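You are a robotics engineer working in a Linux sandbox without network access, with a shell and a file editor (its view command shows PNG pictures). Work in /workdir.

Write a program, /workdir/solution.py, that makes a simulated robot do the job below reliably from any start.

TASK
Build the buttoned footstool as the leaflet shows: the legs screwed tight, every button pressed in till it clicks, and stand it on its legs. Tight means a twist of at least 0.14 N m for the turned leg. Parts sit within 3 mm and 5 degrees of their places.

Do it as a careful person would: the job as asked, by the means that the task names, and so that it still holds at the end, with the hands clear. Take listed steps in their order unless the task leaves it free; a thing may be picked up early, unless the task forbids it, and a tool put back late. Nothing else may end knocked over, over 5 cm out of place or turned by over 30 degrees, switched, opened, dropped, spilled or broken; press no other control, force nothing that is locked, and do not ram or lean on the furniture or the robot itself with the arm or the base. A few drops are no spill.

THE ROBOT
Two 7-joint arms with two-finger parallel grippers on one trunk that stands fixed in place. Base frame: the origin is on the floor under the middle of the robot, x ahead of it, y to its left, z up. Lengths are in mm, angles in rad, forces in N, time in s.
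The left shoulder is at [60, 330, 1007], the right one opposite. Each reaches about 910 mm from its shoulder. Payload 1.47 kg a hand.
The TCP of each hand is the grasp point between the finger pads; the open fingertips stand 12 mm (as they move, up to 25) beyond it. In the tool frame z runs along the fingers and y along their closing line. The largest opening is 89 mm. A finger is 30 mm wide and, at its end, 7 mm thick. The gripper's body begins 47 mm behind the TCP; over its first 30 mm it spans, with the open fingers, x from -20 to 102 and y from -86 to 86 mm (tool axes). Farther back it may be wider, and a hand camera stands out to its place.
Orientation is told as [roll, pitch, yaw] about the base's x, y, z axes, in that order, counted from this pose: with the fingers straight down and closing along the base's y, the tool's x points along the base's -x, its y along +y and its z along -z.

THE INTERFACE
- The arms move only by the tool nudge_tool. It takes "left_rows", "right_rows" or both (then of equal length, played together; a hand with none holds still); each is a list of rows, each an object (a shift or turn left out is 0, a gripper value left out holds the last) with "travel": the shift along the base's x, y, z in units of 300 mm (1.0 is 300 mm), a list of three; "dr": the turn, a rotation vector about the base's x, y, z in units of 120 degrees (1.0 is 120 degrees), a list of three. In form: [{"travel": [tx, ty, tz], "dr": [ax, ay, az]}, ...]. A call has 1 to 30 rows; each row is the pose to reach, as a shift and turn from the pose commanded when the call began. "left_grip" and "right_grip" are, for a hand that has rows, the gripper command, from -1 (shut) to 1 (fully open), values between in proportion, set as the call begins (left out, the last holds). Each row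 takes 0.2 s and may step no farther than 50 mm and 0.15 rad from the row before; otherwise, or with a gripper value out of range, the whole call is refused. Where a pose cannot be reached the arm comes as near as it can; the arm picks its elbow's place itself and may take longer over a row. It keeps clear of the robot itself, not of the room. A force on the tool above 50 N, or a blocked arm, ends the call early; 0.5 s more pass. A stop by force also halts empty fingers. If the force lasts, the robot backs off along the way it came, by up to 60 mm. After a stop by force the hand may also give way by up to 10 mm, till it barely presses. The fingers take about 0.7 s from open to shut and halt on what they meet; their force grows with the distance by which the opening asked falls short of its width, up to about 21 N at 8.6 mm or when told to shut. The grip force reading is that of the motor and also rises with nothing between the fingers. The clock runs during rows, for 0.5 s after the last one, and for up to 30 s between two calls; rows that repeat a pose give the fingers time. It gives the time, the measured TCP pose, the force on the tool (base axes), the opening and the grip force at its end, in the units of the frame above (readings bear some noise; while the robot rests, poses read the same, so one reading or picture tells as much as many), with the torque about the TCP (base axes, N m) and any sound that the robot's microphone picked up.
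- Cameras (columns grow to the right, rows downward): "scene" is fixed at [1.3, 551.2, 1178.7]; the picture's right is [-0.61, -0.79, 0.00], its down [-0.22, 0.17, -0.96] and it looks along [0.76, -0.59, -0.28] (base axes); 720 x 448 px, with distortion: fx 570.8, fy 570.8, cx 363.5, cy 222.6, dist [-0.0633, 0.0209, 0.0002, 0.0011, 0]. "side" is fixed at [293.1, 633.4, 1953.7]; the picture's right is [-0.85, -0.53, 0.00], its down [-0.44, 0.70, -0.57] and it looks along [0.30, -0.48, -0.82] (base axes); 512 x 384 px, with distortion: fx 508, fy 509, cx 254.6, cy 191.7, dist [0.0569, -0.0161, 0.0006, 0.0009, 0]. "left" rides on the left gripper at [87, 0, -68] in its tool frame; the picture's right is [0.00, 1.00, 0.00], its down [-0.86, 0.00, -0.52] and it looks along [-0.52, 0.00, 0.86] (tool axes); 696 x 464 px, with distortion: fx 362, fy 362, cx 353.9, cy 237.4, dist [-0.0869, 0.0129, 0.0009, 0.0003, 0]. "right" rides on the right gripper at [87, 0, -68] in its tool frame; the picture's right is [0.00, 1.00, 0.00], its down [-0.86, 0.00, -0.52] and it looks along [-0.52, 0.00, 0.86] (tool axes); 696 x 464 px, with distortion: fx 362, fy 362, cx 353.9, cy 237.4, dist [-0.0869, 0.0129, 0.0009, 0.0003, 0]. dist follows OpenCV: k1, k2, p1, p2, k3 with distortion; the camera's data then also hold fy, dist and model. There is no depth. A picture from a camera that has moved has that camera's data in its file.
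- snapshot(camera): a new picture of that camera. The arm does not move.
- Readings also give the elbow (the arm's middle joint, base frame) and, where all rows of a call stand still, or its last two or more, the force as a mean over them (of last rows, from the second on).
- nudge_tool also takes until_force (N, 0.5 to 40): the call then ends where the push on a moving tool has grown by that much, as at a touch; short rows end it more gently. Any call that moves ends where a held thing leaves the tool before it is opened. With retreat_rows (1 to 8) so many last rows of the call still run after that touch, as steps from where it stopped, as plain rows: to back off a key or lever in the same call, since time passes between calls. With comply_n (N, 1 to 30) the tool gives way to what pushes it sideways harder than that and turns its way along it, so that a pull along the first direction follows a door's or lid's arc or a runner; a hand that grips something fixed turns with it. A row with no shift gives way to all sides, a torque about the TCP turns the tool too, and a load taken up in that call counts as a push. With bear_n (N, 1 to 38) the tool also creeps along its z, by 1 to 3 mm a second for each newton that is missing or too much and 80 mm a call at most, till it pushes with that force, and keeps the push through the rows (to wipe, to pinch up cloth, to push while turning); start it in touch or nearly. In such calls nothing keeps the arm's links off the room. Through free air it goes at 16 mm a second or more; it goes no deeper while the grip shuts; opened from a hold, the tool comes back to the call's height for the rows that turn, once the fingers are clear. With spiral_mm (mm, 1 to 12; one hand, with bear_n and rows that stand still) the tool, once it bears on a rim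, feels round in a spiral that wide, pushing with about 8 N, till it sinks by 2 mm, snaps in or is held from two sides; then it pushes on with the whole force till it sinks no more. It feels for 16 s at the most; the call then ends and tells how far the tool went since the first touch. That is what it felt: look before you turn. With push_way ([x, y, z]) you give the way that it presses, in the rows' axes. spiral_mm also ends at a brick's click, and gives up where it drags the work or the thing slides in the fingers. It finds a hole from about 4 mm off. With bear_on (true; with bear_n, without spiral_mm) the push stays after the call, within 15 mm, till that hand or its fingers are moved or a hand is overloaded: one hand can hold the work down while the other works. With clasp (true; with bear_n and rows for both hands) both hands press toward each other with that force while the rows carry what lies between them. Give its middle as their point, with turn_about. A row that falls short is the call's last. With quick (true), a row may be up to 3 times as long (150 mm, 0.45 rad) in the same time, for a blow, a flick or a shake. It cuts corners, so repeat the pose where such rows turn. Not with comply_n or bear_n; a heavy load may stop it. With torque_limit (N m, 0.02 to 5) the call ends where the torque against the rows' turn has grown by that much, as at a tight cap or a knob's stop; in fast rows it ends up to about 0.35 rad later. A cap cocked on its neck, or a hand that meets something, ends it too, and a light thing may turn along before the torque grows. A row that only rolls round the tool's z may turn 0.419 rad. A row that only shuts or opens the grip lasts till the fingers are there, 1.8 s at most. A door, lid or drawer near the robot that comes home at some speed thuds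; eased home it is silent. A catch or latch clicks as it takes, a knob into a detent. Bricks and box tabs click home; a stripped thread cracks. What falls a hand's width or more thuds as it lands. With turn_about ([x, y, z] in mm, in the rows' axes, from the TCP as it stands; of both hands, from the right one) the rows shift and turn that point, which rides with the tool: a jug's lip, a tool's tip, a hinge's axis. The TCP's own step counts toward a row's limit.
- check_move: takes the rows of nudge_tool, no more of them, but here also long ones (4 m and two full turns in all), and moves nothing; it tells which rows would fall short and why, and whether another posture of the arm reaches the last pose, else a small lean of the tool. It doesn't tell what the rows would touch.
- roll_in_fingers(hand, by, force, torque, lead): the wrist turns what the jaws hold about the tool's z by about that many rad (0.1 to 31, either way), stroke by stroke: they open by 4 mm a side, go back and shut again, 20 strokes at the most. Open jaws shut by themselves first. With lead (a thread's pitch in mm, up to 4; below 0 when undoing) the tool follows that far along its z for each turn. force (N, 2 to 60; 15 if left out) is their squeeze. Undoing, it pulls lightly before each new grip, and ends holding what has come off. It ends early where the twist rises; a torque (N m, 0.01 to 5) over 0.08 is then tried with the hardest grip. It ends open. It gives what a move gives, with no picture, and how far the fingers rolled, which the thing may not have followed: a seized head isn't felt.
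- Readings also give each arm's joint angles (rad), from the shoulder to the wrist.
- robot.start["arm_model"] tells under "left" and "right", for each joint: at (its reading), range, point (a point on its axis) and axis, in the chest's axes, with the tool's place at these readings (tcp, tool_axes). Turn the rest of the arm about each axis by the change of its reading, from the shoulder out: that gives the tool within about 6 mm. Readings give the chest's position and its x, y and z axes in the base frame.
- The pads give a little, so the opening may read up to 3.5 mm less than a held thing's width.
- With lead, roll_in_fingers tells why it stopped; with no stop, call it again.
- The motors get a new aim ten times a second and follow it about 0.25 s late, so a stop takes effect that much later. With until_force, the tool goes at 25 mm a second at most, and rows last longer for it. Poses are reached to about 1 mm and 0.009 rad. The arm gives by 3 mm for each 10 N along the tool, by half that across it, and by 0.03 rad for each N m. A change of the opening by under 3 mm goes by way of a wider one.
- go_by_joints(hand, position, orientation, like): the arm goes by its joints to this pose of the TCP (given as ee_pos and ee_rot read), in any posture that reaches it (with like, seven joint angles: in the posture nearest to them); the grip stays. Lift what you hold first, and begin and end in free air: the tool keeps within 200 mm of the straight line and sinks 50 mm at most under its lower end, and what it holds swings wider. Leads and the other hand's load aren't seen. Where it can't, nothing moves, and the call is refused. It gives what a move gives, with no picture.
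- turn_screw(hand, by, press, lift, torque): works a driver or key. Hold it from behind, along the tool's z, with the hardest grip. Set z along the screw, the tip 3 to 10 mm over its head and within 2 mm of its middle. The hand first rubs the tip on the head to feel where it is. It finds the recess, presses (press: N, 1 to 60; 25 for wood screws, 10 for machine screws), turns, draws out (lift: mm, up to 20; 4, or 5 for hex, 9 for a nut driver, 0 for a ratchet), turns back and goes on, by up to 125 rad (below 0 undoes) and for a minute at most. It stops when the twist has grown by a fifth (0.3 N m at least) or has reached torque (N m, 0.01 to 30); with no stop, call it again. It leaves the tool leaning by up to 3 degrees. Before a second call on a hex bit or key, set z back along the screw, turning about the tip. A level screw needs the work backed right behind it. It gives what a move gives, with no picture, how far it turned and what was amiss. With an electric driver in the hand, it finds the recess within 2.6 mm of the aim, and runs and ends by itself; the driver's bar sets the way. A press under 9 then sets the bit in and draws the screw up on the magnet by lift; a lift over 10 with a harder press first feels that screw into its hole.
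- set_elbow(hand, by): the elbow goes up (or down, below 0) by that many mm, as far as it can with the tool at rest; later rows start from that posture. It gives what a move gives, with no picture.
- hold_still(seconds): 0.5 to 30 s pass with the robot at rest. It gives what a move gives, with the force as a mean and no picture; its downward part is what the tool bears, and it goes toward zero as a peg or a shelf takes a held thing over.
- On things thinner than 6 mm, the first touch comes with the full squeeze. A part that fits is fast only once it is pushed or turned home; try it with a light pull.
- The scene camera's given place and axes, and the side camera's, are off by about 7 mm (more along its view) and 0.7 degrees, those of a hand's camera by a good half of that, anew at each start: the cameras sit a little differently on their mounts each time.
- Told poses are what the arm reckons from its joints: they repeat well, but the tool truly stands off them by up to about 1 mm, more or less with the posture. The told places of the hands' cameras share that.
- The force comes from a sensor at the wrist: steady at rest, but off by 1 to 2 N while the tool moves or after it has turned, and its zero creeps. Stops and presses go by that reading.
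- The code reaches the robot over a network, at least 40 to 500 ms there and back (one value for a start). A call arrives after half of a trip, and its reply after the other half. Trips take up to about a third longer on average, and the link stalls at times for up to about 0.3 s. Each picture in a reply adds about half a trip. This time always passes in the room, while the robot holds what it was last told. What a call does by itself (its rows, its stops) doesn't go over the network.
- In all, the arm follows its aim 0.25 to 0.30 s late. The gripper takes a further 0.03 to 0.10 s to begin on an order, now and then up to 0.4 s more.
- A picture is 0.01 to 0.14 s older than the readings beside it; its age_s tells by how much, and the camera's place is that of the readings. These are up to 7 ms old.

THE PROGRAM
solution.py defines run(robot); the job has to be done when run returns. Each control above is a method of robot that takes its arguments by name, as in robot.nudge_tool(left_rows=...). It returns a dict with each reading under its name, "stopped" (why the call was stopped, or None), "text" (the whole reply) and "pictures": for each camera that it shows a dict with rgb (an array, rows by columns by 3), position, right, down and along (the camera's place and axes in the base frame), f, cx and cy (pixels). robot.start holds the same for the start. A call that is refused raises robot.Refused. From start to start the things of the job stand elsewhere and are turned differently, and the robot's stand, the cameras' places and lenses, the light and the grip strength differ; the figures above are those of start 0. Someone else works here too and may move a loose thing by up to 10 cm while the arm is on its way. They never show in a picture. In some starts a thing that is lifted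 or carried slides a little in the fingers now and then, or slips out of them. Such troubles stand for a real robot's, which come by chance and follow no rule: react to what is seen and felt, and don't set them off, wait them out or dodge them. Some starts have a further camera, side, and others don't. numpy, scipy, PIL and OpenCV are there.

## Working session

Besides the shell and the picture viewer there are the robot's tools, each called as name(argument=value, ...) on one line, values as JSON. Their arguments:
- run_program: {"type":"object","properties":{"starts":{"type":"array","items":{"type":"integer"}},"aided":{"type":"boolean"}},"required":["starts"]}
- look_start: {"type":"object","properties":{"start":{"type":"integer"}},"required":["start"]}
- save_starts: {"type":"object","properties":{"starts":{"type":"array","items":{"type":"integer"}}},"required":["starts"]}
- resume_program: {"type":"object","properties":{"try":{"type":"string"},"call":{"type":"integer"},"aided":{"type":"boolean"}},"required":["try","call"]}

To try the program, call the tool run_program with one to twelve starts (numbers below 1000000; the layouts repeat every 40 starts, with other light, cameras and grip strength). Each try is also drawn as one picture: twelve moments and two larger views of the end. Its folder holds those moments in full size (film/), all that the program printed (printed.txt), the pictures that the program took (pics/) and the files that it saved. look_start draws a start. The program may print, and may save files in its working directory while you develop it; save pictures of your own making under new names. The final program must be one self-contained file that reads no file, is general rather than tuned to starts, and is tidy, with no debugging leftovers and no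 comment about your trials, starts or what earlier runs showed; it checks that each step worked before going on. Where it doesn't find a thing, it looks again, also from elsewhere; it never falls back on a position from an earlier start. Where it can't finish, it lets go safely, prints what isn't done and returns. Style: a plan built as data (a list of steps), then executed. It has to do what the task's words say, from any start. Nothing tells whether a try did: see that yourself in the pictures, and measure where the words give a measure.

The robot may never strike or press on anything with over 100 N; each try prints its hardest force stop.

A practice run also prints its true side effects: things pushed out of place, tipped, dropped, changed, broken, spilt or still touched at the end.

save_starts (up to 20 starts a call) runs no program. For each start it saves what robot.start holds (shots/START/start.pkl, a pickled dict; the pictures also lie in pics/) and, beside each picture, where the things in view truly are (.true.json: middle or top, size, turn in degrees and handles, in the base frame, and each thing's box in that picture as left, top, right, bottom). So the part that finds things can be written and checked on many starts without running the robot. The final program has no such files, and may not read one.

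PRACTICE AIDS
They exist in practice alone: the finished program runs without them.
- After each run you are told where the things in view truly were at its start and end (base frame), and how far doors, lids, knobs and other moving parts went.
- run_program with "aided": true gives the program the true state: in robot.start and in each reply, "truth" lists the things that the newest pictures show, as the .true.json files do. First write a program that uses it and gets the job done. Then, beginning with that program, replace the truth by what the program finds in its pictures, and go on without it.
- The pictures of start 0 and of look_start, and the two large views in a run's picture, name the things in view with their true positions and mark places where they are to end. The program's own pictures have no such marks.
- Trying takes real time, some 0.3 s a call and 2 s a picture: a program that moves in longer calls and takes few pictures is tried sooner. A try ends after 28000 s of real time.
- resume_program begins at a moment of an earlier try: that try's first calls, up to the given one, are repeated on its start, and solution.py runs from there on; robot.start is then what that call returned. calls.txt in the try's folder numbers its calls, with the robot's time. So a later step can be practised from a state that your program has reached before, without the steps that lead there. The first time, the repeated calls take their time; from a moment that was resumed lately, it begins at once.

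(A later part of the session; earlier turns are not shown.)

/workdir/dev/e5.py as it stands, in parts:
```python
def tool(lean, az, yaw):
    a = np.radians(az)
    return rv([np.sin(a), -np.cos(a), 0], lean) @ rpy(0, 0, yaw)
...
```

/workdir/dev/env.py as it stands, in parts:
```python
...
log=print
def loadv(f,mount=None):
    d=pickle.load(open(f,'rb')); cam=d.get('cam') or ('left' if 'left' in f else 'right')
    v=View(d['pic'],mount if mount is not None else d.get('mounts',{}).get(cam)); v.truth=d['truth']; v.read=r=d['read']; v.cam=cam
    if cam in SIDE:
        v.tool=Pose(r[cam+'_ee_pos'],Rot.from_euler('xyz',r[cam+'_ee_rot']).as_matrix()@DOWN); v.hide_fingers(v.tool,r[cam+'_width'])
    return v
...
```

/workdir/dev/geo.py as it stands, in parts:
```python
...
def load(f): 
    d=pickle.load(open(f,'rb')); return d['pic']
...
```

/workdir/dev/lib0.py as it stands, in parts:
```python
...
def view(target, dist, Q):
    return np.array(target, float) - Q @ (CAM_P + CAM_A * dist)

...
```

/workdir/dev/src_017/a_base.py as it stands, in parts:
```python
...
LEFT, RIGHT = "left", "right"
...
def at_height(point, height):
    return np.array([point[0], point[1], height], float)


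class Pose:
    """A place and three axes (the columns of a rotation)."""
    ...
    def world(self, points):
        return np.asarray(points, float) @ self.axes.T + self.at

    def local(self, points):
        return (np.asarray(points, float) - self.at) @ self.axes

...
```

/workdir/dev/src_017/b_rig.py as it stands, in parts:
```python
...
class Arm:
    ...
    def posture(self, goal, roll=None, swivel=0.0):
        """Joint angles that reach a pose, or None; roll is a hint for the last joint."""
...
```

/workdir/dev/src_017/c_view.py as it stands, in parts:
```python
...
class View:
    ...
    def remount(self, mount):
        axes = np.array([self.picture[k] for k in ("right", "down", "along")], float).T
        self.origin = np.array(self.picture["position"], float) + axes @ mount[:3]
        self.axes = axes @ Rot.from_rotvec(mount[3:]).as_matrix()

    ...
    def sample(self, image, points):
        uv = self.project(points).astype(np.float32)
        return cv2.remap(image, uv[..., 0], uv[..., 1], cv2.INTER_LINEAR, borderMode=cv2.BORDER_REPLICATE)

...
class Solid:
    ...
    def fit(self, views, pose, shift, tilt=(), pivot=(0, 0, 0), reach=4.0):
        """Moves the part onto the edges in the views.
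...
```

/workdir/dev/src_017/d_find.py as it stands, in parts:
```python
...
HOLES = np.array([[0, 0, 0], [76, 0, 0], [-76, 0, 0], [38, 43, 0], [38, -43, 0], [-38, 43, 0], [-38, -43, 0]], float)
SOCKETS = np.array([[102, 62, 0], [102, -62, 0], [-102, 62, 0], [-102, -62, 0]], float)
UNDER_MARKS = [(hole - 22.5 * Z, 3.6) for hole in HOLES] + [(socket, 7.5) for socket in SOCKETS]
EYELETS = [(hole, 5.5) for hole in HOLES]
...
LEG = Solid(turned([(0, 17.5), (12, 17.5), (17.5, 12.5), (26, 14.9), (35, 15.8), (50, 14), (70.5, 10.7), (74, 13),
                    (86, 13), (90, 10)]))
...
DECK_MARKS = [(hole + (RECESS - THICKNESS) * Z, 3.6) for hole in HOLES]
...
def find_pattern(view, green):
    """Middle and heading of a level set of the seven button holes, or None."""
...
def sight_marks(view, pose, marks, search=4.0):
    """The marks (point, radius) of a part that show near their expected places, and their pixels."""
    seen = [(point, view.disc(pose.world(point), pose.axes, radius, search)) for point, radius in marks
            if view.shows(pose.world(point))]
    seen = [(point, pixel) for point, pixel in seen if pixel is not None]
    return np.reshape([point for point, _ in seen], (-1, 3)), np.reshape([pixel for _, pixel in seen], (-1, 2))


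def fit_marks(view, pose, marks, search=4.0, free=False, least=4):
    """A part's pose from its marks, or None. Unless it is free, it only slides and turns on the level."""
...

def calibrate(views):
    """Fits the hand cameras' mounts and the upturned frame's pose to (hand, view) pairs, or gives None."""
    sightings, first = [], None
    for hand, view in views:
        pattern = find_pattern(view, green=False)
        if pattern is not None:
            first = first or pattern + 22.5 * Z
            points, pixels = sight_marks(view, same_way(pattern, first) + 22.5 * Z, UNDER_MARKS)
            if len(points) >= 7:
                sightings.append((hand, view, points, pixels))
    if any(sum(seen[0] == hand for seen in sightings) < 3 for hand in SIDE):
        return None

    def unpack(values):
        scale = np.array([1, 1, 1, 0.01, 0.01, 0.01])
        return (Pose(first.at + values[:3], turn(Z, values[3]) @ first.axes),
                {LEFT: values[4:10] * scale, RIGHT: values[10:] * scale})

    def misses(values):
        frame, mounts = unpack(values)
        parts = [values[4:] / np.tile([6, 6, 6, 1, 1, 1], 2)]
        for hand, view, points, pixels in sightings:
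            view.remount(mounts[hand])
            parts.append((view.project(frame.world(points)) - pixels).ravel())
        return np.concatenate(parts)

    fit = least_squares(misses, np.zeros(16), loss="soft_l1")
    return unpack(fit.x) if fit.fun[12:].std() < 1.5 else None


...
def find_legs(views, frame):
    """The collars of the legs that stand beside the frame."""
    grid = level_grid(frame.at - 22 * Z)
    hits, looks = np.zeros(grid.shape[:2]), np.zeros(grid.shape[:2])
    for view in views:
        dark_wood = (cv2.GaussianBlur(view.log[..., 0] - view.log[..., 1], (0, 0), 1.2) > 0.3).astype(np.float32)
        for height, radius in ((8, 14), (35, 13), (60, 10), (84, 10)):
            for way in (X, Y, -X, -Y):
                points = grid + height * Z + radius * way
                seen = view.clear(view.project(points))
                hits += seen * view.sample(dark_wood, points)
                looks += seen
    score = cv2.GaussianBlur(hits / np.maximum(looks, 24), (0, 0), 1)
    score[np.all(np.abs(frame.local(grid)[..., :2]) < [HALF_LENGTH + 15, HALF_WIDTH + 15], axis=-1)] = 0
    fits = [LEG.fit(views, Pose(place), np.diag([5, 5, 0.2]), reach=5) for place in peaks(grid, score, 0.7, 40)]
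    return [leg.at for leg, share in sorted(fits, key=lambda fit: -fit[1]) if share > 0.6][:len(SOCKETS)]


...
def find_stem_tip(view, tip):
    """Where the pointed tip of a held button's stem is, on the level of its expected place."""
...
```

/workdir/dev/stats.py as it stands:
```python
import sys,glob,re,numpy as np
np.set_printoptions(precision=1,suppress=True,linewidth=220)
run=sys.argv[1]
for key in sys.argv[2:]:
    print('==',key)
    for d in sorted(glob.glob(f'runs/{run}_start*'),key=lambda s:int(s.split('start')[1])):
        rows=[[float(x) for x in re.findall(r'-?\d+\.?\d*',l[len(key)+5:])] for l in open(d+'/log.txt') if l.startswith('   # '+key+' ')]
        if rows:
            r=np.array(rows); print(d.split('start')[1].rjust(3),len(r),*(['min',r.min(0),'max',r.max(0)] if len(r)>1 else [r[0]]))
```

View /workdir/my/m1.png

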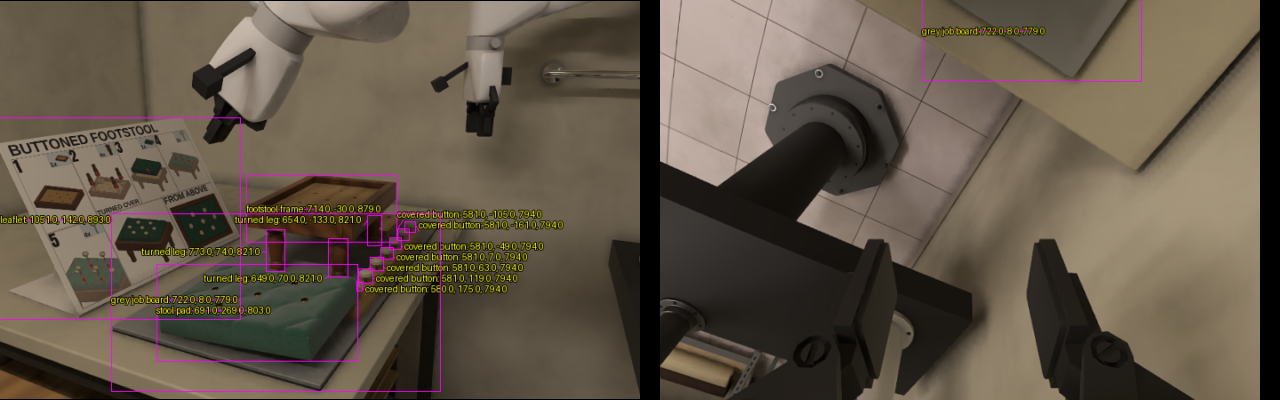

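```bash
cd /workdir && for k in 1 2 6; do echo S$k; grep -B1 "# in hand" runs/017_start$k/log.txt | grep "in hand"; done; for k in 3 6; do echo S$k; grep -B3 "# tip" runs/017_start$k/log.txt | grep -E "# tip|TRUE cov.*10[0-9][0-9]\.0\)" | paste - - | cut -c26-; done; echo S11; grep -E "heard|pressed" runs/017_start11/log.txt | cut -c1-60; grep -c "# peck" runs/017_start*/log.txt | tr '\n' ' '; grep -h "!" runs/017_start*/log.txt | sed 's/[0-9.]\+/N/g' | sort | uniq -c | sort -rn | cut -c1-220
cat > dev/t8.py <<'EOF'
exec(open('dev/env.py').read())
import scipy.optimize as so
def ls(*a,**k):
    f=so.least_squares(*a,**k)
    if len(f.x)==16:
        C=np.linalg.inv(f.jac.T@f.jac); print('nfev',f.nfev,f.status,'n',len(f.fun),'rms',f.fun[12:].std().round(2),'max',np.abs(f.fun[12:]).max().round(1),'sd',np.sqrt(np.diag(C))[:4])
    return f
least_squares=ls
for k in (2,5,9,11):
    vs=[loadv(f) for f in sorted(glob.glob(f'runs/017_start{k}/v*.pkl'))[:10]]
    fr,m=calibrate([(v.cam,v) for v in vs])
    for v in vs: v.remount(m[v.cam])
    print(k,[len(sight_marks(v,fr,UNDER_MARKS)[0])*(find_pattern(v,False) is not None) for v in vs])
    if k in (5,9):
        for t in vs[3].truth:
            if 'leg' in t['name']:
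                p=at_height(t['centre'],fr.at[2]-22); r,s=LEG.fit(vs,Pose(p),np.diag([5,5,.2]),reach=5); print(p,r.at-p,round(s,2))
        print(find_legs(vs,fr))
EOF
python3 dev/t8.py
```

```text
S1
   # in hand [ 0.41 -0.42 -0.77] [0. 0. 1.] 0.97
   # in hand [-0.   -0.1  -0.73] [ 0. -0.  1.] 0.95
   # in hand [4.26 0.31 1.87] [-0.03 -0.02  1.  ] 0.91
   # in hand [ 0.46 -0.04 -0.08] [-0.01  0.    1.  ] 0.98
S2
   # in hand [ 3.64 -0.47 -0.39] [-0.03 -0.01  1.  ] 0.93
   # in hand [ 0.45 -0.06 -0.24] [-0.01 -0.    1.  ] 1.0
   # in hand [ 0.52  0.12 -0.04] [-0.   -0.01  1.  ] 0.96
   # in hand [ 0.47  0.19 -0.14] [-0.01  0.    1.  ] 0.96
S6
   # in hand [ 0.02  0.22 -0.28] [0.01 0.01 1.  ] 0.89
   # in hand [-0.72  0.41  2.01] [0.01 0.   1.  ] 0.95
   # in hand [-0.06  0.69 -0.56] [0. 0. 1.] 0.85
   # in hand [1.35 0.51 2.12] [ 0. -0.  1.] 0.97
S3
 (558.0, -70.0, 1026.0) -80.0 3 [1000.0, 1051.0]	   # tip [-3.01  0.89  0.  ]
 (568.0, -59.0, 1026.0) -84.0 2 [1000.0, 1051.0]	   # tip [-2.32  1.01  0.  ]
 (566.0, -51.0, 1026.0) -91.0 2 [1000.0, 1051.0]	   # tip [-3.24  1.2   0.  ]
 (547.0, -63.0, 1025.0) -84.0 2 [1000.0, 1051.0]	   # tip [-5.23  0.56  0.  ]
 (557.0, -61.0, 1027.0) -84.0 12 [1000.0, 1054.0]	   # tip [3.27 7.3  0.  ]
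 (559.0, -54.0, 1026.0) -89.0 2 [1001.0, 1052.0]	   # tip [-2.99  0.89  0.  ]
 (568.0, -67.0, 1026.0) -81.0 3 [1000.0, 1052.0]	   # tip [-1.62  0.45  0.  ]
S6
 (548.0, -65.0, 1026.0) -79.0 2 [1001.0, 1051.0]	   # tip [-2.73  0.27  0.  ]
 (555.0, -56.0, 1025.0) -85.0 3 [1000.0, 1051.0]	   # tip [-1.66  0.84  0.  ]
 (555.0, -47.0, 1026.0) -91.0 3 [1000.0, 1051.0]	   # tip [-2.63  1.26  0.  ]
 (560.0, -48.0, 1026.0) -91.0 7 [1000.0, 1053.0]	   # tip [1.39 3.78 0.  ]
 (540.0, -58.0, 1026.0) -83.0 1 [1001.0, 1052.0]	   # tip [-2.92  0.68  0.  ]
 (552.0, -49.0, 1026.0) -88.0 2 [1001.0, 1052.0]	   # tip [-2.73  0.7   0.  ]
 (558.0, -62.0, 1026.0) -80.0 2 [1000.0, 1051.0]	   # tip [-1.8   0.95  0.  ]
 (558.0, -53.0, 1026.0) -86.0 2 [1001.0, 1052.0]	   # tip [-2.16  0.87  0.  ]
S11
      ! heard: snap | stopped in row 13 (right hand): touch
   # pressed [0.12 0.04 2.71] 1
      ! heard: snap | stopped in row 13 (right hand): touch
   # pressed [-0.17  0.26  2.46] 2
      ! heard: snap | stopped in row 13 (right hand): touch
   # pressed [ 0.15 -0.13  2.46] 3
      ! heard: snap | stopped in row 13 (right hand): touch
   # pressed [-0.43  0.09  2.81] 4
      ! heard: snap | stopped in row 13 (right hand): touch
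   # pressed [-0.27 -0.16  2.39] 5
      ! heard: snap | stopped in row 11 (right hand): touch
   # pressed [-0.67 -0.37  2.36] 6
   # pressed [-0.19 -0.02  2.06] 6
runs/017_start1/log.txt:4 runs/017_start10/log.txt:11 runs/017_start11/log.txt:12 runs/017_start12/log.txt:11 runs/017_start2/log.txt:4 runs/017_start3/log.txt:11 runs/017_start4/log.txt:11 runs/017_start5/log.txt:0 runs/017_start6/log.txt:12 runs/017_start7/log.txt:11 runs/017_start8/log.txt:11 runs/017_start9/log.txt:0      54       ! heard: snap | stopped in row N (right hand): touch
     40       ! fingers rolled: N | strokes: N | stopped: the twist at the wrist rose to the torque asked for
     29       ! stopped in row N (left hand): touch
     21       ! stopped in row N (right hand): touch
      1       ! the right upper arm leant on something, up to N N | stops so far: N | stopped (right hand): the arm was blocked; the commanded pose is now the measured one
      1       ! stopped in row N (left hand): the held thing left the tool; the commanded pose is now the measured one
nfev 13 2 n 212 rms 0.58 max 1.7 sd [0.24 0.14 0.92 0.08]
2 [11, 10, 10, 9, 11, 10, 9, 11, 7, 11]
nfev 12 2 n 192 rms 0.41 max 1.4 sd [0.29 0.15 1.05 0.08]
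5 [10, 10, 11, 9, 11, 11, 9, 11, 8, 0]
[ 670.   -301.    783.93] [ 1.96  1.42 -0.03] 0.88
[ 667.   -226.    783.93] [ 1.3   0.93 -0.08] 0.98
[ 755.   -297.    783.93] [ 1.7   1.21 -0.02] 0.84
[ 752.   -222.    783.93] [ 1.05  0.93 -0.11] 0.99
[array([ 753.05, -221.06,  783.82]), array([ 668.3 , -225.07,  783.86]), array([ 756.72, -295.75,  783.91])]
nfev 13 2 n 210 rms 0.29 max 0.9 sd [0.23 0.12 0.84 0.07]
9 [8, 9, 11, 8, 11, 10, 11, 11, 9, 11]
[ 660.   -264.    787.19] [-0.7   0.39 -0.04] 0.82
[ 658.   -189.    787.19] [-1.27  0.22  0.06] 0.97
[ 745.   -261.    787.19] [-0.59 -0.22 -0.07] 0.71
[ 743.   -186.    787.19] [-1.45 -0.02  0.02] 0.98
[array([ 741.54, -186.01,  787.21]), array([ 656.73, -188.77,  787.25]), array([ 744.41, -261.19,  787.12])]
nfev 16 3 n 214 rms 0.36 max 1.0 sd [0.23 0.13 0.84 0.07]
11 [10, 9, 11, 8, 11, 11, 11, 11, 9, 11]
```

```bash
cd /workdir && sed -n '/STEP 30/,$p' runs/017_start11/log.txt | tail -22 | grep -v "TRUE t" | cut -c1-120; cat > dev/t8.py <<'EOF'
exec(open('dev/env.py').read())
ims=[]
for k in (5,9):
    vs=[loadv(f) for f in sorted(glob.glob(f'runs/017_start{k}/v*.pkl'))[:5]]
    ims.append(np.hstack([cv2.resize(v.rgb[...,::-1].astype(np.uint8),(400,267),interpolation=cv2.INTER_AREA) for v in (vs[0],vs[3],vs[4])]))
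cv2.imwrite('my/m1.png',np.vstack(ims))
_pk=peaks
def peaks(g,s,l,a):
    out=list(_pk(g,s,0.3,a))[:7]; print([round(float(s[np.all(g==p,-1)][0]),2) for p in out]); return out
_f=LEG.fit
def fit(*a,**k):
    r=_f(*a,**k); print(round(r[1],2),end=' '); return r
LEG.fit=fit
for k in range(1,13):
    vs=[loadv(f) for f in sorted(glob.glob(f'runs/017_start{k}/v*.pkl'))[:10]]
    fr,m=calibrate([(v.cam,v) for v in vs])
    for v in vs: v.remount(m[v.cam])
    find_legs(vs,fr); print('<-',k)
EOF
python3 dev/t8.py
```

```text
393 nudge R t 774.1 [652.1, -59.0, 997.2] F [-0.3, -0.1, 0.0] T [0.0, -0.03, 0.0] w 22.8 g 28.0 q [0.4, 0.4, 0.1, 1.5, -
394 snap right
      TRUE covered button (656.0, -58.0, 962.0) -82.0 1 [937.0, 987.0]
   # eyelet [0.48 0.25 0.  ]
395 nudge R t 775.4 [652.4, -58.2, 986.6] F [-0.1, -0.3, 0.0] T [0.04, -0.01, 0.01] w 22.8 g 28.4 q [0.4, 0.4, 0.1, 1.5,
396 nudge R t 777.7 [652.7, -58.0, 970.3] F [-0.1, -0.1, 0.2] T [0.0, -0.02, 0.01] w 22.8 g 28.0 q [0.4, 0.4, 0.1, 1.6, 
   # peck [0. 0. 0.] [  0.3   -0.02 -10.95]
397 nudge R t 779.6 [652.8, -58.0, 950.4] F [-0.6, -0.3, 2.6] T [0.0, 0.03, 0.0] w 22.8 g 27.5 q [0.4, 0.4, 0.1, 1.6, -0
   # in [  0.4   -0.02 -30.85]
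398 nudge R t 780.9 [652.6, -56.7, 949.6] F [0.1, 1.5, 2.7] T [0.03, 0.07, 0.01] w 34.0 g 0.0 q [0.4, 0.4, 0.1, 1.6, -0.
399 nudge R t 781.8 [651.8, -58.0, 975.3] F [0.4, -0.4, -0.8] T [0.05, 0.03, 0.02] w 34.0 g 0.1 q [0.4, 0.4, 0.1, 1.6, -
   # === STEP 31 press button 4 call 399 t 781.8 cpu 10
400 snap right
      TRUE covered button (657.0, -57.0, 907.0) -81.0 0 [883.0, 932.0]
   # loose [0.07 0.59 7.6 ] 1.0 6
401 nudge R t 783.2 [661.6, -54.8, 967.2] F [0.0, 0.0, 0.2] T [0.01, 0.03, 0.0] w 0.0 g 22.6 q [0.4, 0.5, 0.1, 1.5, -0.2
402 nudge R t 786.6 [661.1, -55.2, 959.3] F [-0.6, -0.3, 1.2] T [-0.02, 0.03, 0.0] w 0.0 g 21.8 q [0.4, 0.5, 0.1, 1.5, -
      ! stopped in row 13 (right hand): touch
   # pressed [-0.19 -0.02  2.06] 6
403 nudge R t 787.7 [661.4, -55.3, 1008.6] F [0.3, -0.1, -0.7] T [0.02, 0.01, 0.0] w 38.0 g 0.0 q [0.4, 0.4, 0.1, 1.4, -
   # === STEP 32 take the hand away call 403 t 787.7 cpu 10
404 go_by R t 791.2 [469.6, -270.2, 1020.0] F [-0.1, -0.7, -0.6] T [0.11, -0.03, -0.02] w 38.0 g 0.0 q [0.1, -0.2, 0.0, 
[0.96, 0.96, 0.96, 0.95, 0.47, 0.45, 0.37]
0.78 0.81 0.99 0.98 0.18 0.19 0.21 <- 1
[0.9, 0.9, 0.86, 0.77, 0.39, 0.37, 0.34]
0.96 0.96 0.88 0.76 0.19 0.19 0.22 <- 2
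[0.91, 0.9, 0.88, 0.86, 0.38, 0.37]
0.99 0.9 0.99 0.8 0.23 0.24 <- 3
[0.94, 0.94, 0.94, 0.91, 0.43, 0.42, 0.4]
0.97 0.7 0.97 0.79 0.24 0.24 0.28 <- 4
[0.9, 0.88, 0.8, 0.65, 0.38, 0.37, 0.33]
0.99 0.98 0.84 0.89 0.24 0.24 0.34 <- 5
[0.85, 0.85, 0.84, 0.77, 0.38, 0.35, 0.33]
0.96 0.97 0.89 0.77 0.23 0.23 0.36 <- 6
[0.87, 0.87, 0.87, 0.85, 0.38, 0.35, 0.33]
0.97 0.81 0.98 0.73 0.18 0.2 0.29 <- 7
[0.89, 0.88, 0.88, 0.83, 0.39, 0.37, 0.34]
0.97 0.98 0.81 0.7 0.24 0.25 0.24 <- 8
[0.77, 0.77, 0.74, 0.69, 0.41, 0.34, 0.33]
0.97 0.71 0.96 0.81 0.28 0.2 0.24 <- 9
[0.91, 0.91, 0.9, 0.87, 0.41, 0.37, 0.35]
0.8 0.97 0.97 0.78 0.22 0.24 0.17 <- 10
[0.84, 0.83, 0.82, 0.79, 0.36, 0.32, 0.32]
0.96 0.97 0.69 0.82 0.18 0.16 0.29 <- 11
[0.93, 0.91, 0.91, 0.9, 0.39, 0.37, 0.37]
0.97 0.74 0.97 0.84 0.35 0.21 0.34 <- 12
```

View /workdir/my/m1.png

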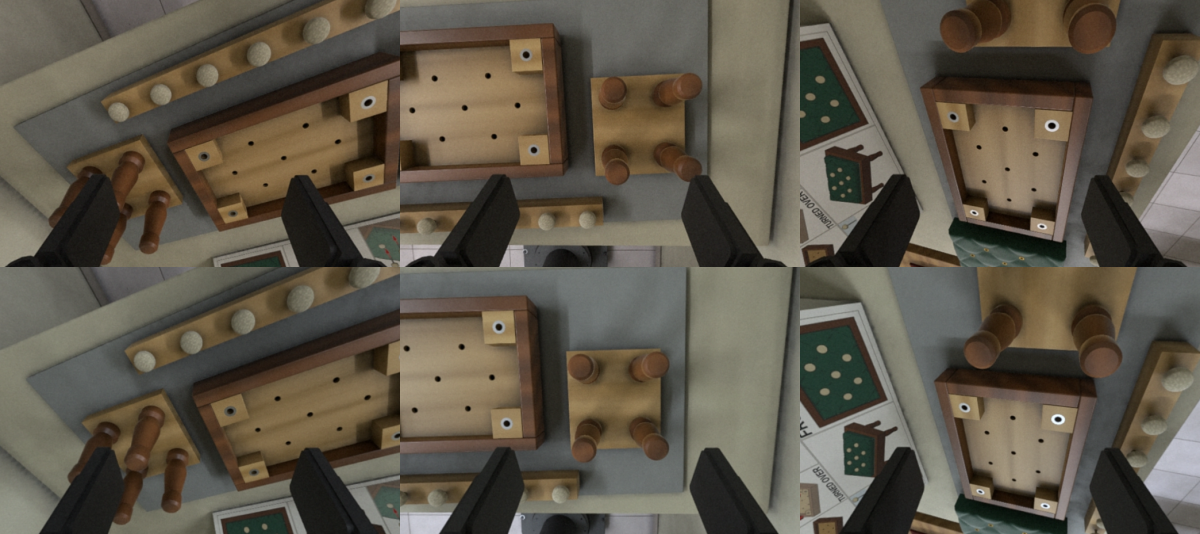

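```bash
cd /workdir && python3 - <<'EOF'
s=open('src/d_find.py').read()
s=s.replace('''def calibrate(views):
    """Fits the hand cameras' mounts and the upturned frame's pose to (hand, view) pairs, or gives None."""''','''def calibrate(views, height=None):
    """Fits the upturned frame's pose and the hand cameras' mounts to (hand, view) pairs, or gives None."""''')
s=s.replace('''        parts = [values[4:] / np.tile([6, 6, 6, 1, 1, 1], 2)]
''','''        parts = [values[4:] / np.tile([6, 6, 6, 1, 1, 1], 2), [0 if height is None else 5 * (frame.at[2] - height)]]
''').replace("fit.fun[12:]","fit.fun[13:]")
s=s.replace('''        dark_wood = (cv2.GaussianBlur(view.log[..., 0] - view.log[..., 1], (0, 0), 1.2) > 0.3).astype(np.float32)
''','''        red = cv2.GaussianBlur(view.log[..., 0] - view.log[..., 1], (0, 0), 1.2)
        pale_wood = np.median(view.sample(red, frame.world([HOLES * 0.7 + [19, 0, -22.5]])))
        dark_wood = (red > pale_wood + 0.08).astype(np.float32)
''').replace("peaks(grid, score, 0.7, 40)","peaks(grid, score, 0.45, 40)").replace("if share > 0.6][:len(SOCKETS)]","if share > 0.52][:len(SOCKETS)]")
open('src/d_find.py','w').write(s)
EOF
python3 dev/t8.py | paste - - | cut -c1-100
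cat >> dev/env.py <<'EOF'
def _un(v):
    if isinstance(v, tuple) and len(v) == 3 and isinstance(v[0], str) and v[0] == 'POSE': return Pose(v[1], v[2])
    if isinstance(v, dict): return {k: _un(x) for k, x in v.items()}
    if isinstance(v, list): return [_un(x) for x in v]
    return v
def state(run,i): return _un(pickle.load(open(f'runs/{run}/state_{i}.pkl','rb')))
def before(run,key):
    out=[]
    for l in open(f'runs/{run}/log.txt'):
        if ' snap ' in l and l[0].isdigit(): last=f'runs/{run}/v{int(l.split()[0]):03d}.pkl'
        if l.startswith('   # '+key): out.append(last)
    return out
def true(v,name): return [np.array(x['centre']) for x in v.truth if name in x['name']]
EOF
cat > dev/t9.py <<'EOF'
exec(open('dev/env.py').read())
for k in (2,3,4,6,7,8,10,11,12):
    run=f'017_start{k}'
    vs=[loadv(f) for f in sorted(glob.glob(f'runs/{run}/v*.pkl'))[:10]]
    out=[]
    for h in (None,809):
        fr,m=calibrate([(v.cam,v) for v in vs],h)
        st=state(run,16); f=st['job']['frame']; f=Pose(at_height(f.at,fr.at[2]+50),f.axes)
        v=loadv(before(run,'stool')[0],m[RIGHT]); s=fit_marks(v,f,DECK_MARKS,search=8)
        w=loadv(before(run,'pad in hand')[0],m[RIGHT]); p=fit_marks(w,st['aim'][LEFT]@st['job']['held'],EYELETS,search=10,free=True)
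        out+=[(s.at+20*Z-true(v,'frame')[0]).round(1),(p.world(-18*Z)-true(w,'pad')[0]).round(1),'|']
    print(k,*out)
EOF
python3 dev/t9.py
```

```text
[0.96, 0.95, 0.95, 0.95, 0.6, 0.6, 0.45]	0.81 0.99 0.98 0.78 0.18 0.2 0.19 <- 1
[0.95, 0.94, 0.9, 0.85, 0.42, 0.42, 0.38]	0.96 0.96 0.88 0.77 0.19 0.22 0.24 <- 2
[0.95, 0.94, 0.94, 0.91, 0.41, 0.4, 0.33]	0.99 0.99 0.9 0.8 0.22 0.24 0.18 <- 3
[0.96, 0.94, 0.94, 0.92, 0.46, 0.41, 0.41]	0.7 0.97 0.97 0.79 0.11 0.2 0.28 <- 4
[0.95, 0.93, 0.89, 0.72, 0.51, 0.44, 0.42]	0.98 0.99 0.83 0.89 0.15 0.25 0.24 <- 5
[0.95, 0.93, 0.92, 0.89, 0.44, 0.4, 0.38]	0.96 0.96 0.89 0.77 0.23 0.25 0.18 <- 6
[0.94, 0.93, 0.93, 0.92, 0.43, 0.42, 0.4]	0.97 0.73 0.98 0.81 0.14 0.18 0.2 <- 7
[0.94, 0.93, 0.92, 0.88, 0.41, 0.4, 0.39]	0.97 0.98 0.81 0.7 0.12 0.18 0.17 <- 8
[0.95, 0.94, 0.94, 0.94, 0.48, 0.46, 0.45]	0.72 0.81 0.97 0.97 0.14 0.21 0.15 <- 9
[0.95, 0.94, 0.94, 0.93, 0.44, 0.4, 0.35]	0.8 0.97 0.97 0.78 0.22 0.22 0.15 <- 10
[0.96, 0.94, 0.93, 0.92, 0.49, 0.43, 0.41]	0.7 0.96 0.97 0.82 0.14 0.17 0.13 <- 11
[0.96, 0.95, 0.94, 0.94, 0.58, 0.48, 0.4]	0.74 0.97 0.97 0.84 0.15 0.12 0.35 <- 12
2 [-2.   0.4  3.9] [-1.6  0.3  2.7] | [-1.3  1.3  0.2] [-0.9  1.1 -0.8] |
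3 [-1.3  0.1 -0.3] [-0.8  0.2 -1.7] | [-1.4  0.1 -0. ] [-0.9  0.1 -1.5] |
4 [ 0.6 -1.3 -0.2] [ 1.1 -0.4 -1.3] | [ 0.5 -1.3 -0. ] [ 1.  -0.5 -1.1] |
6 [1.2 0.5 0. ] [ 1.   1.7 -1.6] | [1.2 0.5 0. ] [ 1.   1.6 -1.6] |
7 [ 0.6 -0.8  0.1] [ 0.5 -0.1 -0.8] | [ 0.7 -0.8  0. ] [ 0.5 -0.  -0.9] |
8 [ 0.3 -0.3 -0. ] [ 0.1 -0.7 -0.3] | [ 0.3 -0.3  0. ] [ 0.1 -0.7 -0.3] |
10 [-1.  -0.8  0.2] [-0.7  0.4 -1.4] | [-0.9 -0.8  0. ] [-0.7  0.4 -1.5] |
11 [-0.3  1.1 -0.8] [ 0.2  1.8 -2.1] | [-0.4  0.9 -0. ] [ 0.   1.6 -1.4] |
12 [0.5 0.2 0.6] [0.9 0.4 0.3] | [0.7 0.4 0. ] [ 1.   0.5 -0.2] |
```

```bash
cd /workdir && python3 dev/stats.py 017 toe overlap seated standing 'board touch' | cut -c1-120; grep -E "# laid|TRUE stool pad.*90[0-9]\.0\)|TRUE stool pad.*91[0-9]\.0\)" runs/017_start{2,8}/log.txt | cut -c14-; sed -n '/STEP 17/,$p' runs/017_start2/log.txt | grep nudge | head -8 | cut -c1-100
```

```text
== toe
  2 5 min [-9.  -6.1 11.7 13.3 -0.7 -0.2] max [-7.2  6.5 12.  14.4  1.   0.2]
  3 1 [-8.1 -0.  -0.1 14.  -0.   0.1]
  4 1 [-8.7  0.3  1.8 13.9 -0.3  0.1]
  6 1 [-8.3 -0.  -0.5 14.  -0.8 -0.1]
  7 1 [-7.8  0.5  0.2 13.7 -0.7  0.1]
  8 5 min [-8.7 -5.  12.4 13.5 -1.  -0.4] max [-7.6  4.4 13.3 14.3  0.5  0.1]
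 10 1 [-8.2 -0.8 -0.2 13.8 -0.8 -0.2]
 11 1 [-8.1  0.6 -0.5 14.1 -1.   0.1]
 12 1 [-8.1  0.8  1.5 13.7 -0.4  0. ]
== overlap
  2 1 [  19.8 -119.9   -0.7   -2.6]
  3 1 [  25.3 -119.6   -0.1   -4.6]
  4 1 [  20.  -118.5   -0.7   -5. ]
  6 1 [  21.9 -119.     0.3   -4.7]
  7 1 [  22.  -118.3    0.2   -5.3]
  8 1 [  21.9 -119.7   -0.2   -1.3]
 10 1 [  22.5 -119.     0.4   -4.7]
 11 1 [  24.6 -118.8    0.7   -4.6]
 12 1 [  22.3 -117.6   -0.5   -5. ]
== seated
  1 4 min [-101.9  -62.     0.7    0.9] max [102.   62.1   1.    1. ]
  2 4 min [-101.7  -62.     0.5    1. ] max [102.   62.1   1.    1. ]
  3 4 min [-102.   -61.9    0.5    0.9] max [102.   62.1   0.8   1. ]
  4 4 min [-102.   -62.    -0.2    0.9] max [102.   61.9   1.2   1. ]
  6 4 min [-101.7  -62.     0.3    0.9] max [102.   62.1   0.9   1. ]
  7 4 min [-102.   -62.1    1.1    0.9] max [102.   61.9   1.5   1. ]
  8 4 min [-102.1  -62.2   -0.3    0.8] max [101.7  62.2   1.1   1. ]
 10 4 min [-101.7  -62.    -0.5    0.9] max [102.   62.1   0.8   1. ]
 11 4 min [-102.   -62.1   -0.1    1. ] max [102.   61.9   0.8   1. ]
 12 4 min [-102.   -62.1    1.2    0.9] max [102.1  62.    1.6   1. ]
== standing
  1 4 min [-101.9  -62.     4.9   -0.     0.     1.     0.9] max [101.9  62.    5.   -0.    0.    1.    1. ]
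  2 4 min [-101.8  -62.     4.8   -0.    -0.     1.     0.9] max [101.9  61.9   5.1  -0.   -0.    1.    1. ]
  3 4 min [-101.9  -61.8    4.8   -0.     0.     1.     0.8] max [102.  62.   5.   0.   0.   1.   1.]
  4 4 min [-101.9  -61.9    4.6   -0.    -0.     1.     0.9] max [101.9  61.8   4.9  -0.   -0.    1.    1. ]
  6 4 min [-101.8  -62.     4.7   -0.    -0.     1.     0.9] max [101.9  62.    5.    0.   -0.    1.    1. ]
  7 4 min [-102.   -62.     4.8   -0.    -0.     1.     0.9] max [102.   62.    5.1  -0.   -0.    1.    1. ]
  8 4 min [-102.   -62.     4.6   -0.    -0.     1.     0.9] max [101.8  62.    5.   -0.    0.    1.    1. ]
 10 4 min [-101.8  -62.     4.7   -0.    -0.     1.     0.9] max [101.9  62.1   5.   -0.   -0.    1.    1. ]
 11 4 min [-102.   -62.     4.6   -0.    -0.     1.     0.9] max [101.9  61.9   5.   -0.   -0.    1.    1. ]
 12 4 min [-102.   -62.     4.9   -0.    -0.     1.     0.9] max [102.   61.9   5.   -0.   -0.    1.    1. ]
== board touch
  1 1 [-0.3 -0.  -0.2]
  2 1 [-0.   0.1 -4.4]
  3 1 [ 0.1 -0.2 -0.6]
  4 1 [ 0.5 -0.2 -1. ]
  6 1 [-0.1 -0.2 -1.2]
  7 1 [-0.   0.6 -0.5]
  8 1 [ 0.2  0.  -0.7]
 10 1 [-0.1  0.2 -1.1]
 11 1 [-0.2  0.4  0.3]
 12 1 [ 0.2  0.8 -1.2]
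t2/log.txt:      TRUE stool pad (697.0, -55.0, 910.0) -89.0 5 [885.0, 935.0]
t2/log.txt:   # laid [ 0.45 -1.04  5.64] [-0.03  4.82 -0.44]
t2/log.txt:   # laid [ 0.43 -0.59  5.41] [ 0.08  4.9  -0.43]
t2/log.txt:   # laid [ 0.5  -0.23  5.9 ] [ 0.03  4.87 -0.39]
t2/log.txt:      TRUE stool pad (698.0, -54.0, 910.0) -89.0 5 [885.0, 935.0]
t2/log.txt:   # laid [0.41 0.17 5.34] [ 0.08  4.88 -0.31]
t2/log.txt:   # laid [0.27 0.26 5.61] [ 0.09  4.95 -0.28]
t8/log.txt:      TRUE stool pad (697.0, -15.0, 910.0) -91.0 5 [885.0, 935.0]
t8/log.txt:   # laid [0.21 0.5  5.66] [ 0.15  4.91 -0.42]
t8/log.txt:      TRUE stool pad (699.0, -15.0, 903.0) -90.0 0 [885.0, 921.0]
t8/log.txt:   # laid [-0.3   0.33 -1.16] [ 0.11 -0.17  0.01]
t8/log.txt:      TRUE stool pad (700.0, -15.0, 903.0) -90.0 0 [885.0, 921.0]
280 nudge R t 602.5 [699.0, -113.0, 967.6] F [-0.1, -0.2, 0.0] T [0.02, -0.02, 0.0] w 0.0 g 22.6 q [
281 nudge R t 605.5 [698.9, -113.2, 955.7] F [0.1, -0.4, 0.5] T [0.05, 0.01, 0.03] w 0.0 g 23.1 q [0
282 nudge R t 608.4 [704.5, -112.4, 955.0] F [-3.7, -1.0, 5.8] T [0.0, 0.14, 0.02] w 0.0 g 22.9 q [0
283 nudge R t 610.0 [706.1, -112.6, 989.3] F [0.3, -0.2, -0.1] T [0.03, 0.04, 0.02] w 0.0 g 22.5 q [
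286 nudge R t 614.2 [699.7, -113.3, 966.0] F [0.1, 0.1, 0.0] T [-0.01, 0.01, 0.0] w 0.0 g 22.7 q [0.
287 nudge R t 616.9 [699.6, -113.5, 955.5] F [0.5, 0.0, 0.7] T [-0.01, 0.04, 0.0] w 0.0 g 22.3 q [0.
288 nudge R t 619.5 [706.0, -112.5, 955.2] F [-3.2, -1.4, 5.2] T [0.07, 0.13, 0.05] w 0.0 g 22.8 q [
289 nudge R t 621.2 [705.8, -113.0, 989.5] F [0.2, -0.3, 0.2] T [0.04, 0.05, 0.02] w 0.0 g 22.3 q [0
```

```bash
cd /workdir
sed -n '/STEP 16/,$p' runs/017_start11/log.txt | grep -E "TRUE (stool|foot)|laid|TRUE cov.*90[0-9].0\)|# peck" | cut -c4-75; python3 dev/stats.py 017 side | sed 's/min \[ *[0-9.]* *[-0-9.]* *[0-9.]*/min [/; s/max \[ *[0-9.]* *[-0-9.]* *[0-9.]*/max [/' | tr -s ' '
cat > dev/t9.py <<'EOF'
exec(open('dev/env.py').read())
S=[]
log=lambda *a: S.append(round(a[1],2))
for k in (3,4,6,7,8,10,11,12):
    run=f'017_start{k}'; out=[]
    for a,b in zip(before(run,'tip'),before(run,'eyelet')):
        v,w=loadv(a),loadv(b); L=np.degrees(np.arccos(-v.tool.axes[2,2])); tip=np.array([43.5*np.sin(np.radians(L)),0,18+43.5*np.cos(np.radians(L))])
        t1=v.tool.local(find_stem_tip(v,v.tool.world(tip))); t2=w.tool.local(find_stem_tip(w,w.tool.world(tip)))
        out.append(f'{np.linalg.norm(t1-t2):.1f}({S[-2]},{S[-1]})')
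    print(k,*out)
EOF
python3 dev/t9.py
```

```text
   TRUE stool pad (700.0, -24.0, 933.0) -94.0 14 [886.0, 980.0]
   TRUE stool pad (700.0, -23.0, 903.0) -94.0 0 [885.0, 921.0]
# laid [-0.03  1.03 -1.21] [ 0.31  0.05 -0.09]
# peck [0. 0. 0.] [  0.6   -0.05 -11.58]
   TRUE covered button (705.0, 52.0, 907.0) -72.0 0 [883.0, 932.0]
   TRUE covered button (705.0, 53.0, 906.0) -72.0 0 [881.0, 931.0]
# peck [0. 0. 0.] [  0.11  -0.36 -10.6 ]
   TRUE stool pad (701.0, -23.0, 903.0) -94.0 0 [885.0, 921.0]
   TRUE covered button (700.0, -23.0, 907.0) -71.0 0 [883.0, 932.0]
   TRUE covered button (700.0, -23.0, 906.0) -71.0 0 [881.0, 931.0]
# peck [0. 0. 0.] [  0.1   -0.11 -11.19]
   TRUE covered button (695.0, -99.0, 907.0) -88.0 0 [883.0, 932.0]
   TRUE covered button (695.0, -99.0, 906.0) -88.0 0 [881.0, 931.0]
# peck [0. 0. 0.] [  0.41   0.58 -10.67]
   TRUE covered button (745.0, 12.0, 907.0) -78.0 0 [883.0, 932.0]
   TRUE covered button (745.0, 12.0, 906.0) -78.0 0 [881.0, 931.0]
# peck [0. 0. 0.] [  0.29   0.32 -11.09]
   TRUE stool pad (701.0, -22.0, 903.0) -94.0 0 [885.0, 921.0]
   TRUE covered button (746.0, 12.0, 906.0) -78.0 0 [881.0, 931.0]
   TRUE covered button (743.0, -63.0, 907.0) -85.0 0 [883.0, 932.0]
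   TRUE covered button (696.0, -99.0, 906.0) -88.0 0 [881.0, 931.0]
   TRUE covered button (741.0, -64.0, 906.0) -85.0 0 [881.0, 931.0]
# peck [0. 0. 0.] [ -0.41  -0.28 -11.23]
   TRUE covered button (661.0, 19.0, 907.0) -74.0 0 [883.0, 932.0]
   TRUE covered button (660.0, 18.0, 906.0) -74.0 0 [881.0, 931.0]
# peck [0. 0. 0.] [  0.3   -0.02 -10.95]
   TRUE covered button (657.0, -57.0, 907.0) -81.0 0 [883.0, 932.0]
== side
 1 2 min [ -0. -1. -0.2 -0.2 0.5 0.2 0.9] max [ 0.4 0. 0.9 0.2 1.1 0.6 1. ]
 2 2 min [ 0.3 -3. -6.1 -1.1 0.4 0.7 0.9] max [ 3.9 0.5 -1.7 0.2 0.9 1.3 1. ]
 3 2 min [ 3.5 1.2 -0.3 -0.2 0.6 1.3 0.9] max [ 3.8 2.4 -0.3 0.1 0.7 1.7 0.9]
 4 2 min [ -0.2 -0.6 -0.1 -0.3 -0. -0.2 0.9] max [ 1.7 0.2 0.5 0.1 0.8 0.1 0.9]
 6 2 min [ 0.4 -0.8 -1.1 0. 0.7 0.3 0.9] max [ 2. 1.6 -0. 0.5 0.7 0.4 1. ]
 7 2 min [ 1.5 -0.5 -0. -0.1 0.4 0.1 0.9] max [ 1.8 0.8 0.3 0.4 0.6 0.5 1. ]
 8 2 min [ -0.3 -0.8 0.1 -0.2 0.2 -0.2 0.9] max [ 1.2 0.4 0.5 0.2 0.8 0. 1. ]
 10 2 min [ -0.3 -0.3 -0.4 -0.1 0.3 -0.1 0.9] max [ 0.1 0.7 0.4 0.3 1. -0. 1. ]
 11 2 min [ -0.3 -1.2 1.9 0.1 0.4 -0.1 0.9] max [ 1.6 2.4 2.3 0.6 0.8 0. 1. ]
 12 2 min [ 0.7 -1.2 -1.4 -0. 0.5 -0.5 0.9] max [ 1.6 -0.1 0.4 0.2 0.8 0.2 1. ]
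3 0.8(0.95,0.94) 1.1(0.95,0.95) 0.9(0.95,0.94) 9.7(0.95,0.84) 0.7(0.87,0.84) 0.7(0.95,0.94) 1.0(0.95,0.95)
4 0.6(0.95,0.95) 0.8(0.95,0.95) 1.4(0.95,0.95) 0.2(0.94,0.87) 0.4(0.95,0.94) 0.6(0.96,0.96) 0.5(0.95,0.94)
6 1.5(0.95,0.94) 0.5(0.95,0.94) 4.0(0.95,0.87) 0.5(0.93,0.91) 1.3(0.95,0.94) 0.9(0.95,0.93) 1.9(0.95,0.93) 0.6(0.95,0.94)
7 1.2(0.95,0.94) 1.9(0.95,0.94) 0.8(0.95,0.94) 0.4(0.94,0.91) 0.9(0.95,0.93) 0.8(0.94,0.93) 0.8(0.95,0.95)
8 0.0(0.94,0.94) 0.2(0.95,0.94) 0.5(0.94,0.94) 1.2(0.9,0.78) 0.4(0.95,0.91) 1.2(0.94,0.92) 0.6(0.95,0.93)
10 1.0(0.93,0.94) 1.1(0.95,0.96) 1.3(0.95,0.94) 0.3(0.93,0.9) 0.6(0.94,0.92) 0.3(0.94,0.94) 0.8(0.94,0.95)
11 0.5(0.94,0.94) 1.7(0.96,0.95) 0.3(0.96,0.95) 1.2(0.95,0.94) 1.1(0.95,0.94) 1.3(0.96,0.96) 0.3(0.96,0.94)
12 1.2(0.94,0.94) 1.4(0.94,0.94) 0.7(0.95,0.92) 0.3(0.91,0.88) 1.2(0.94,0.92) 1.6(0.95,0.96) 0.9(0.95,0.94)
```

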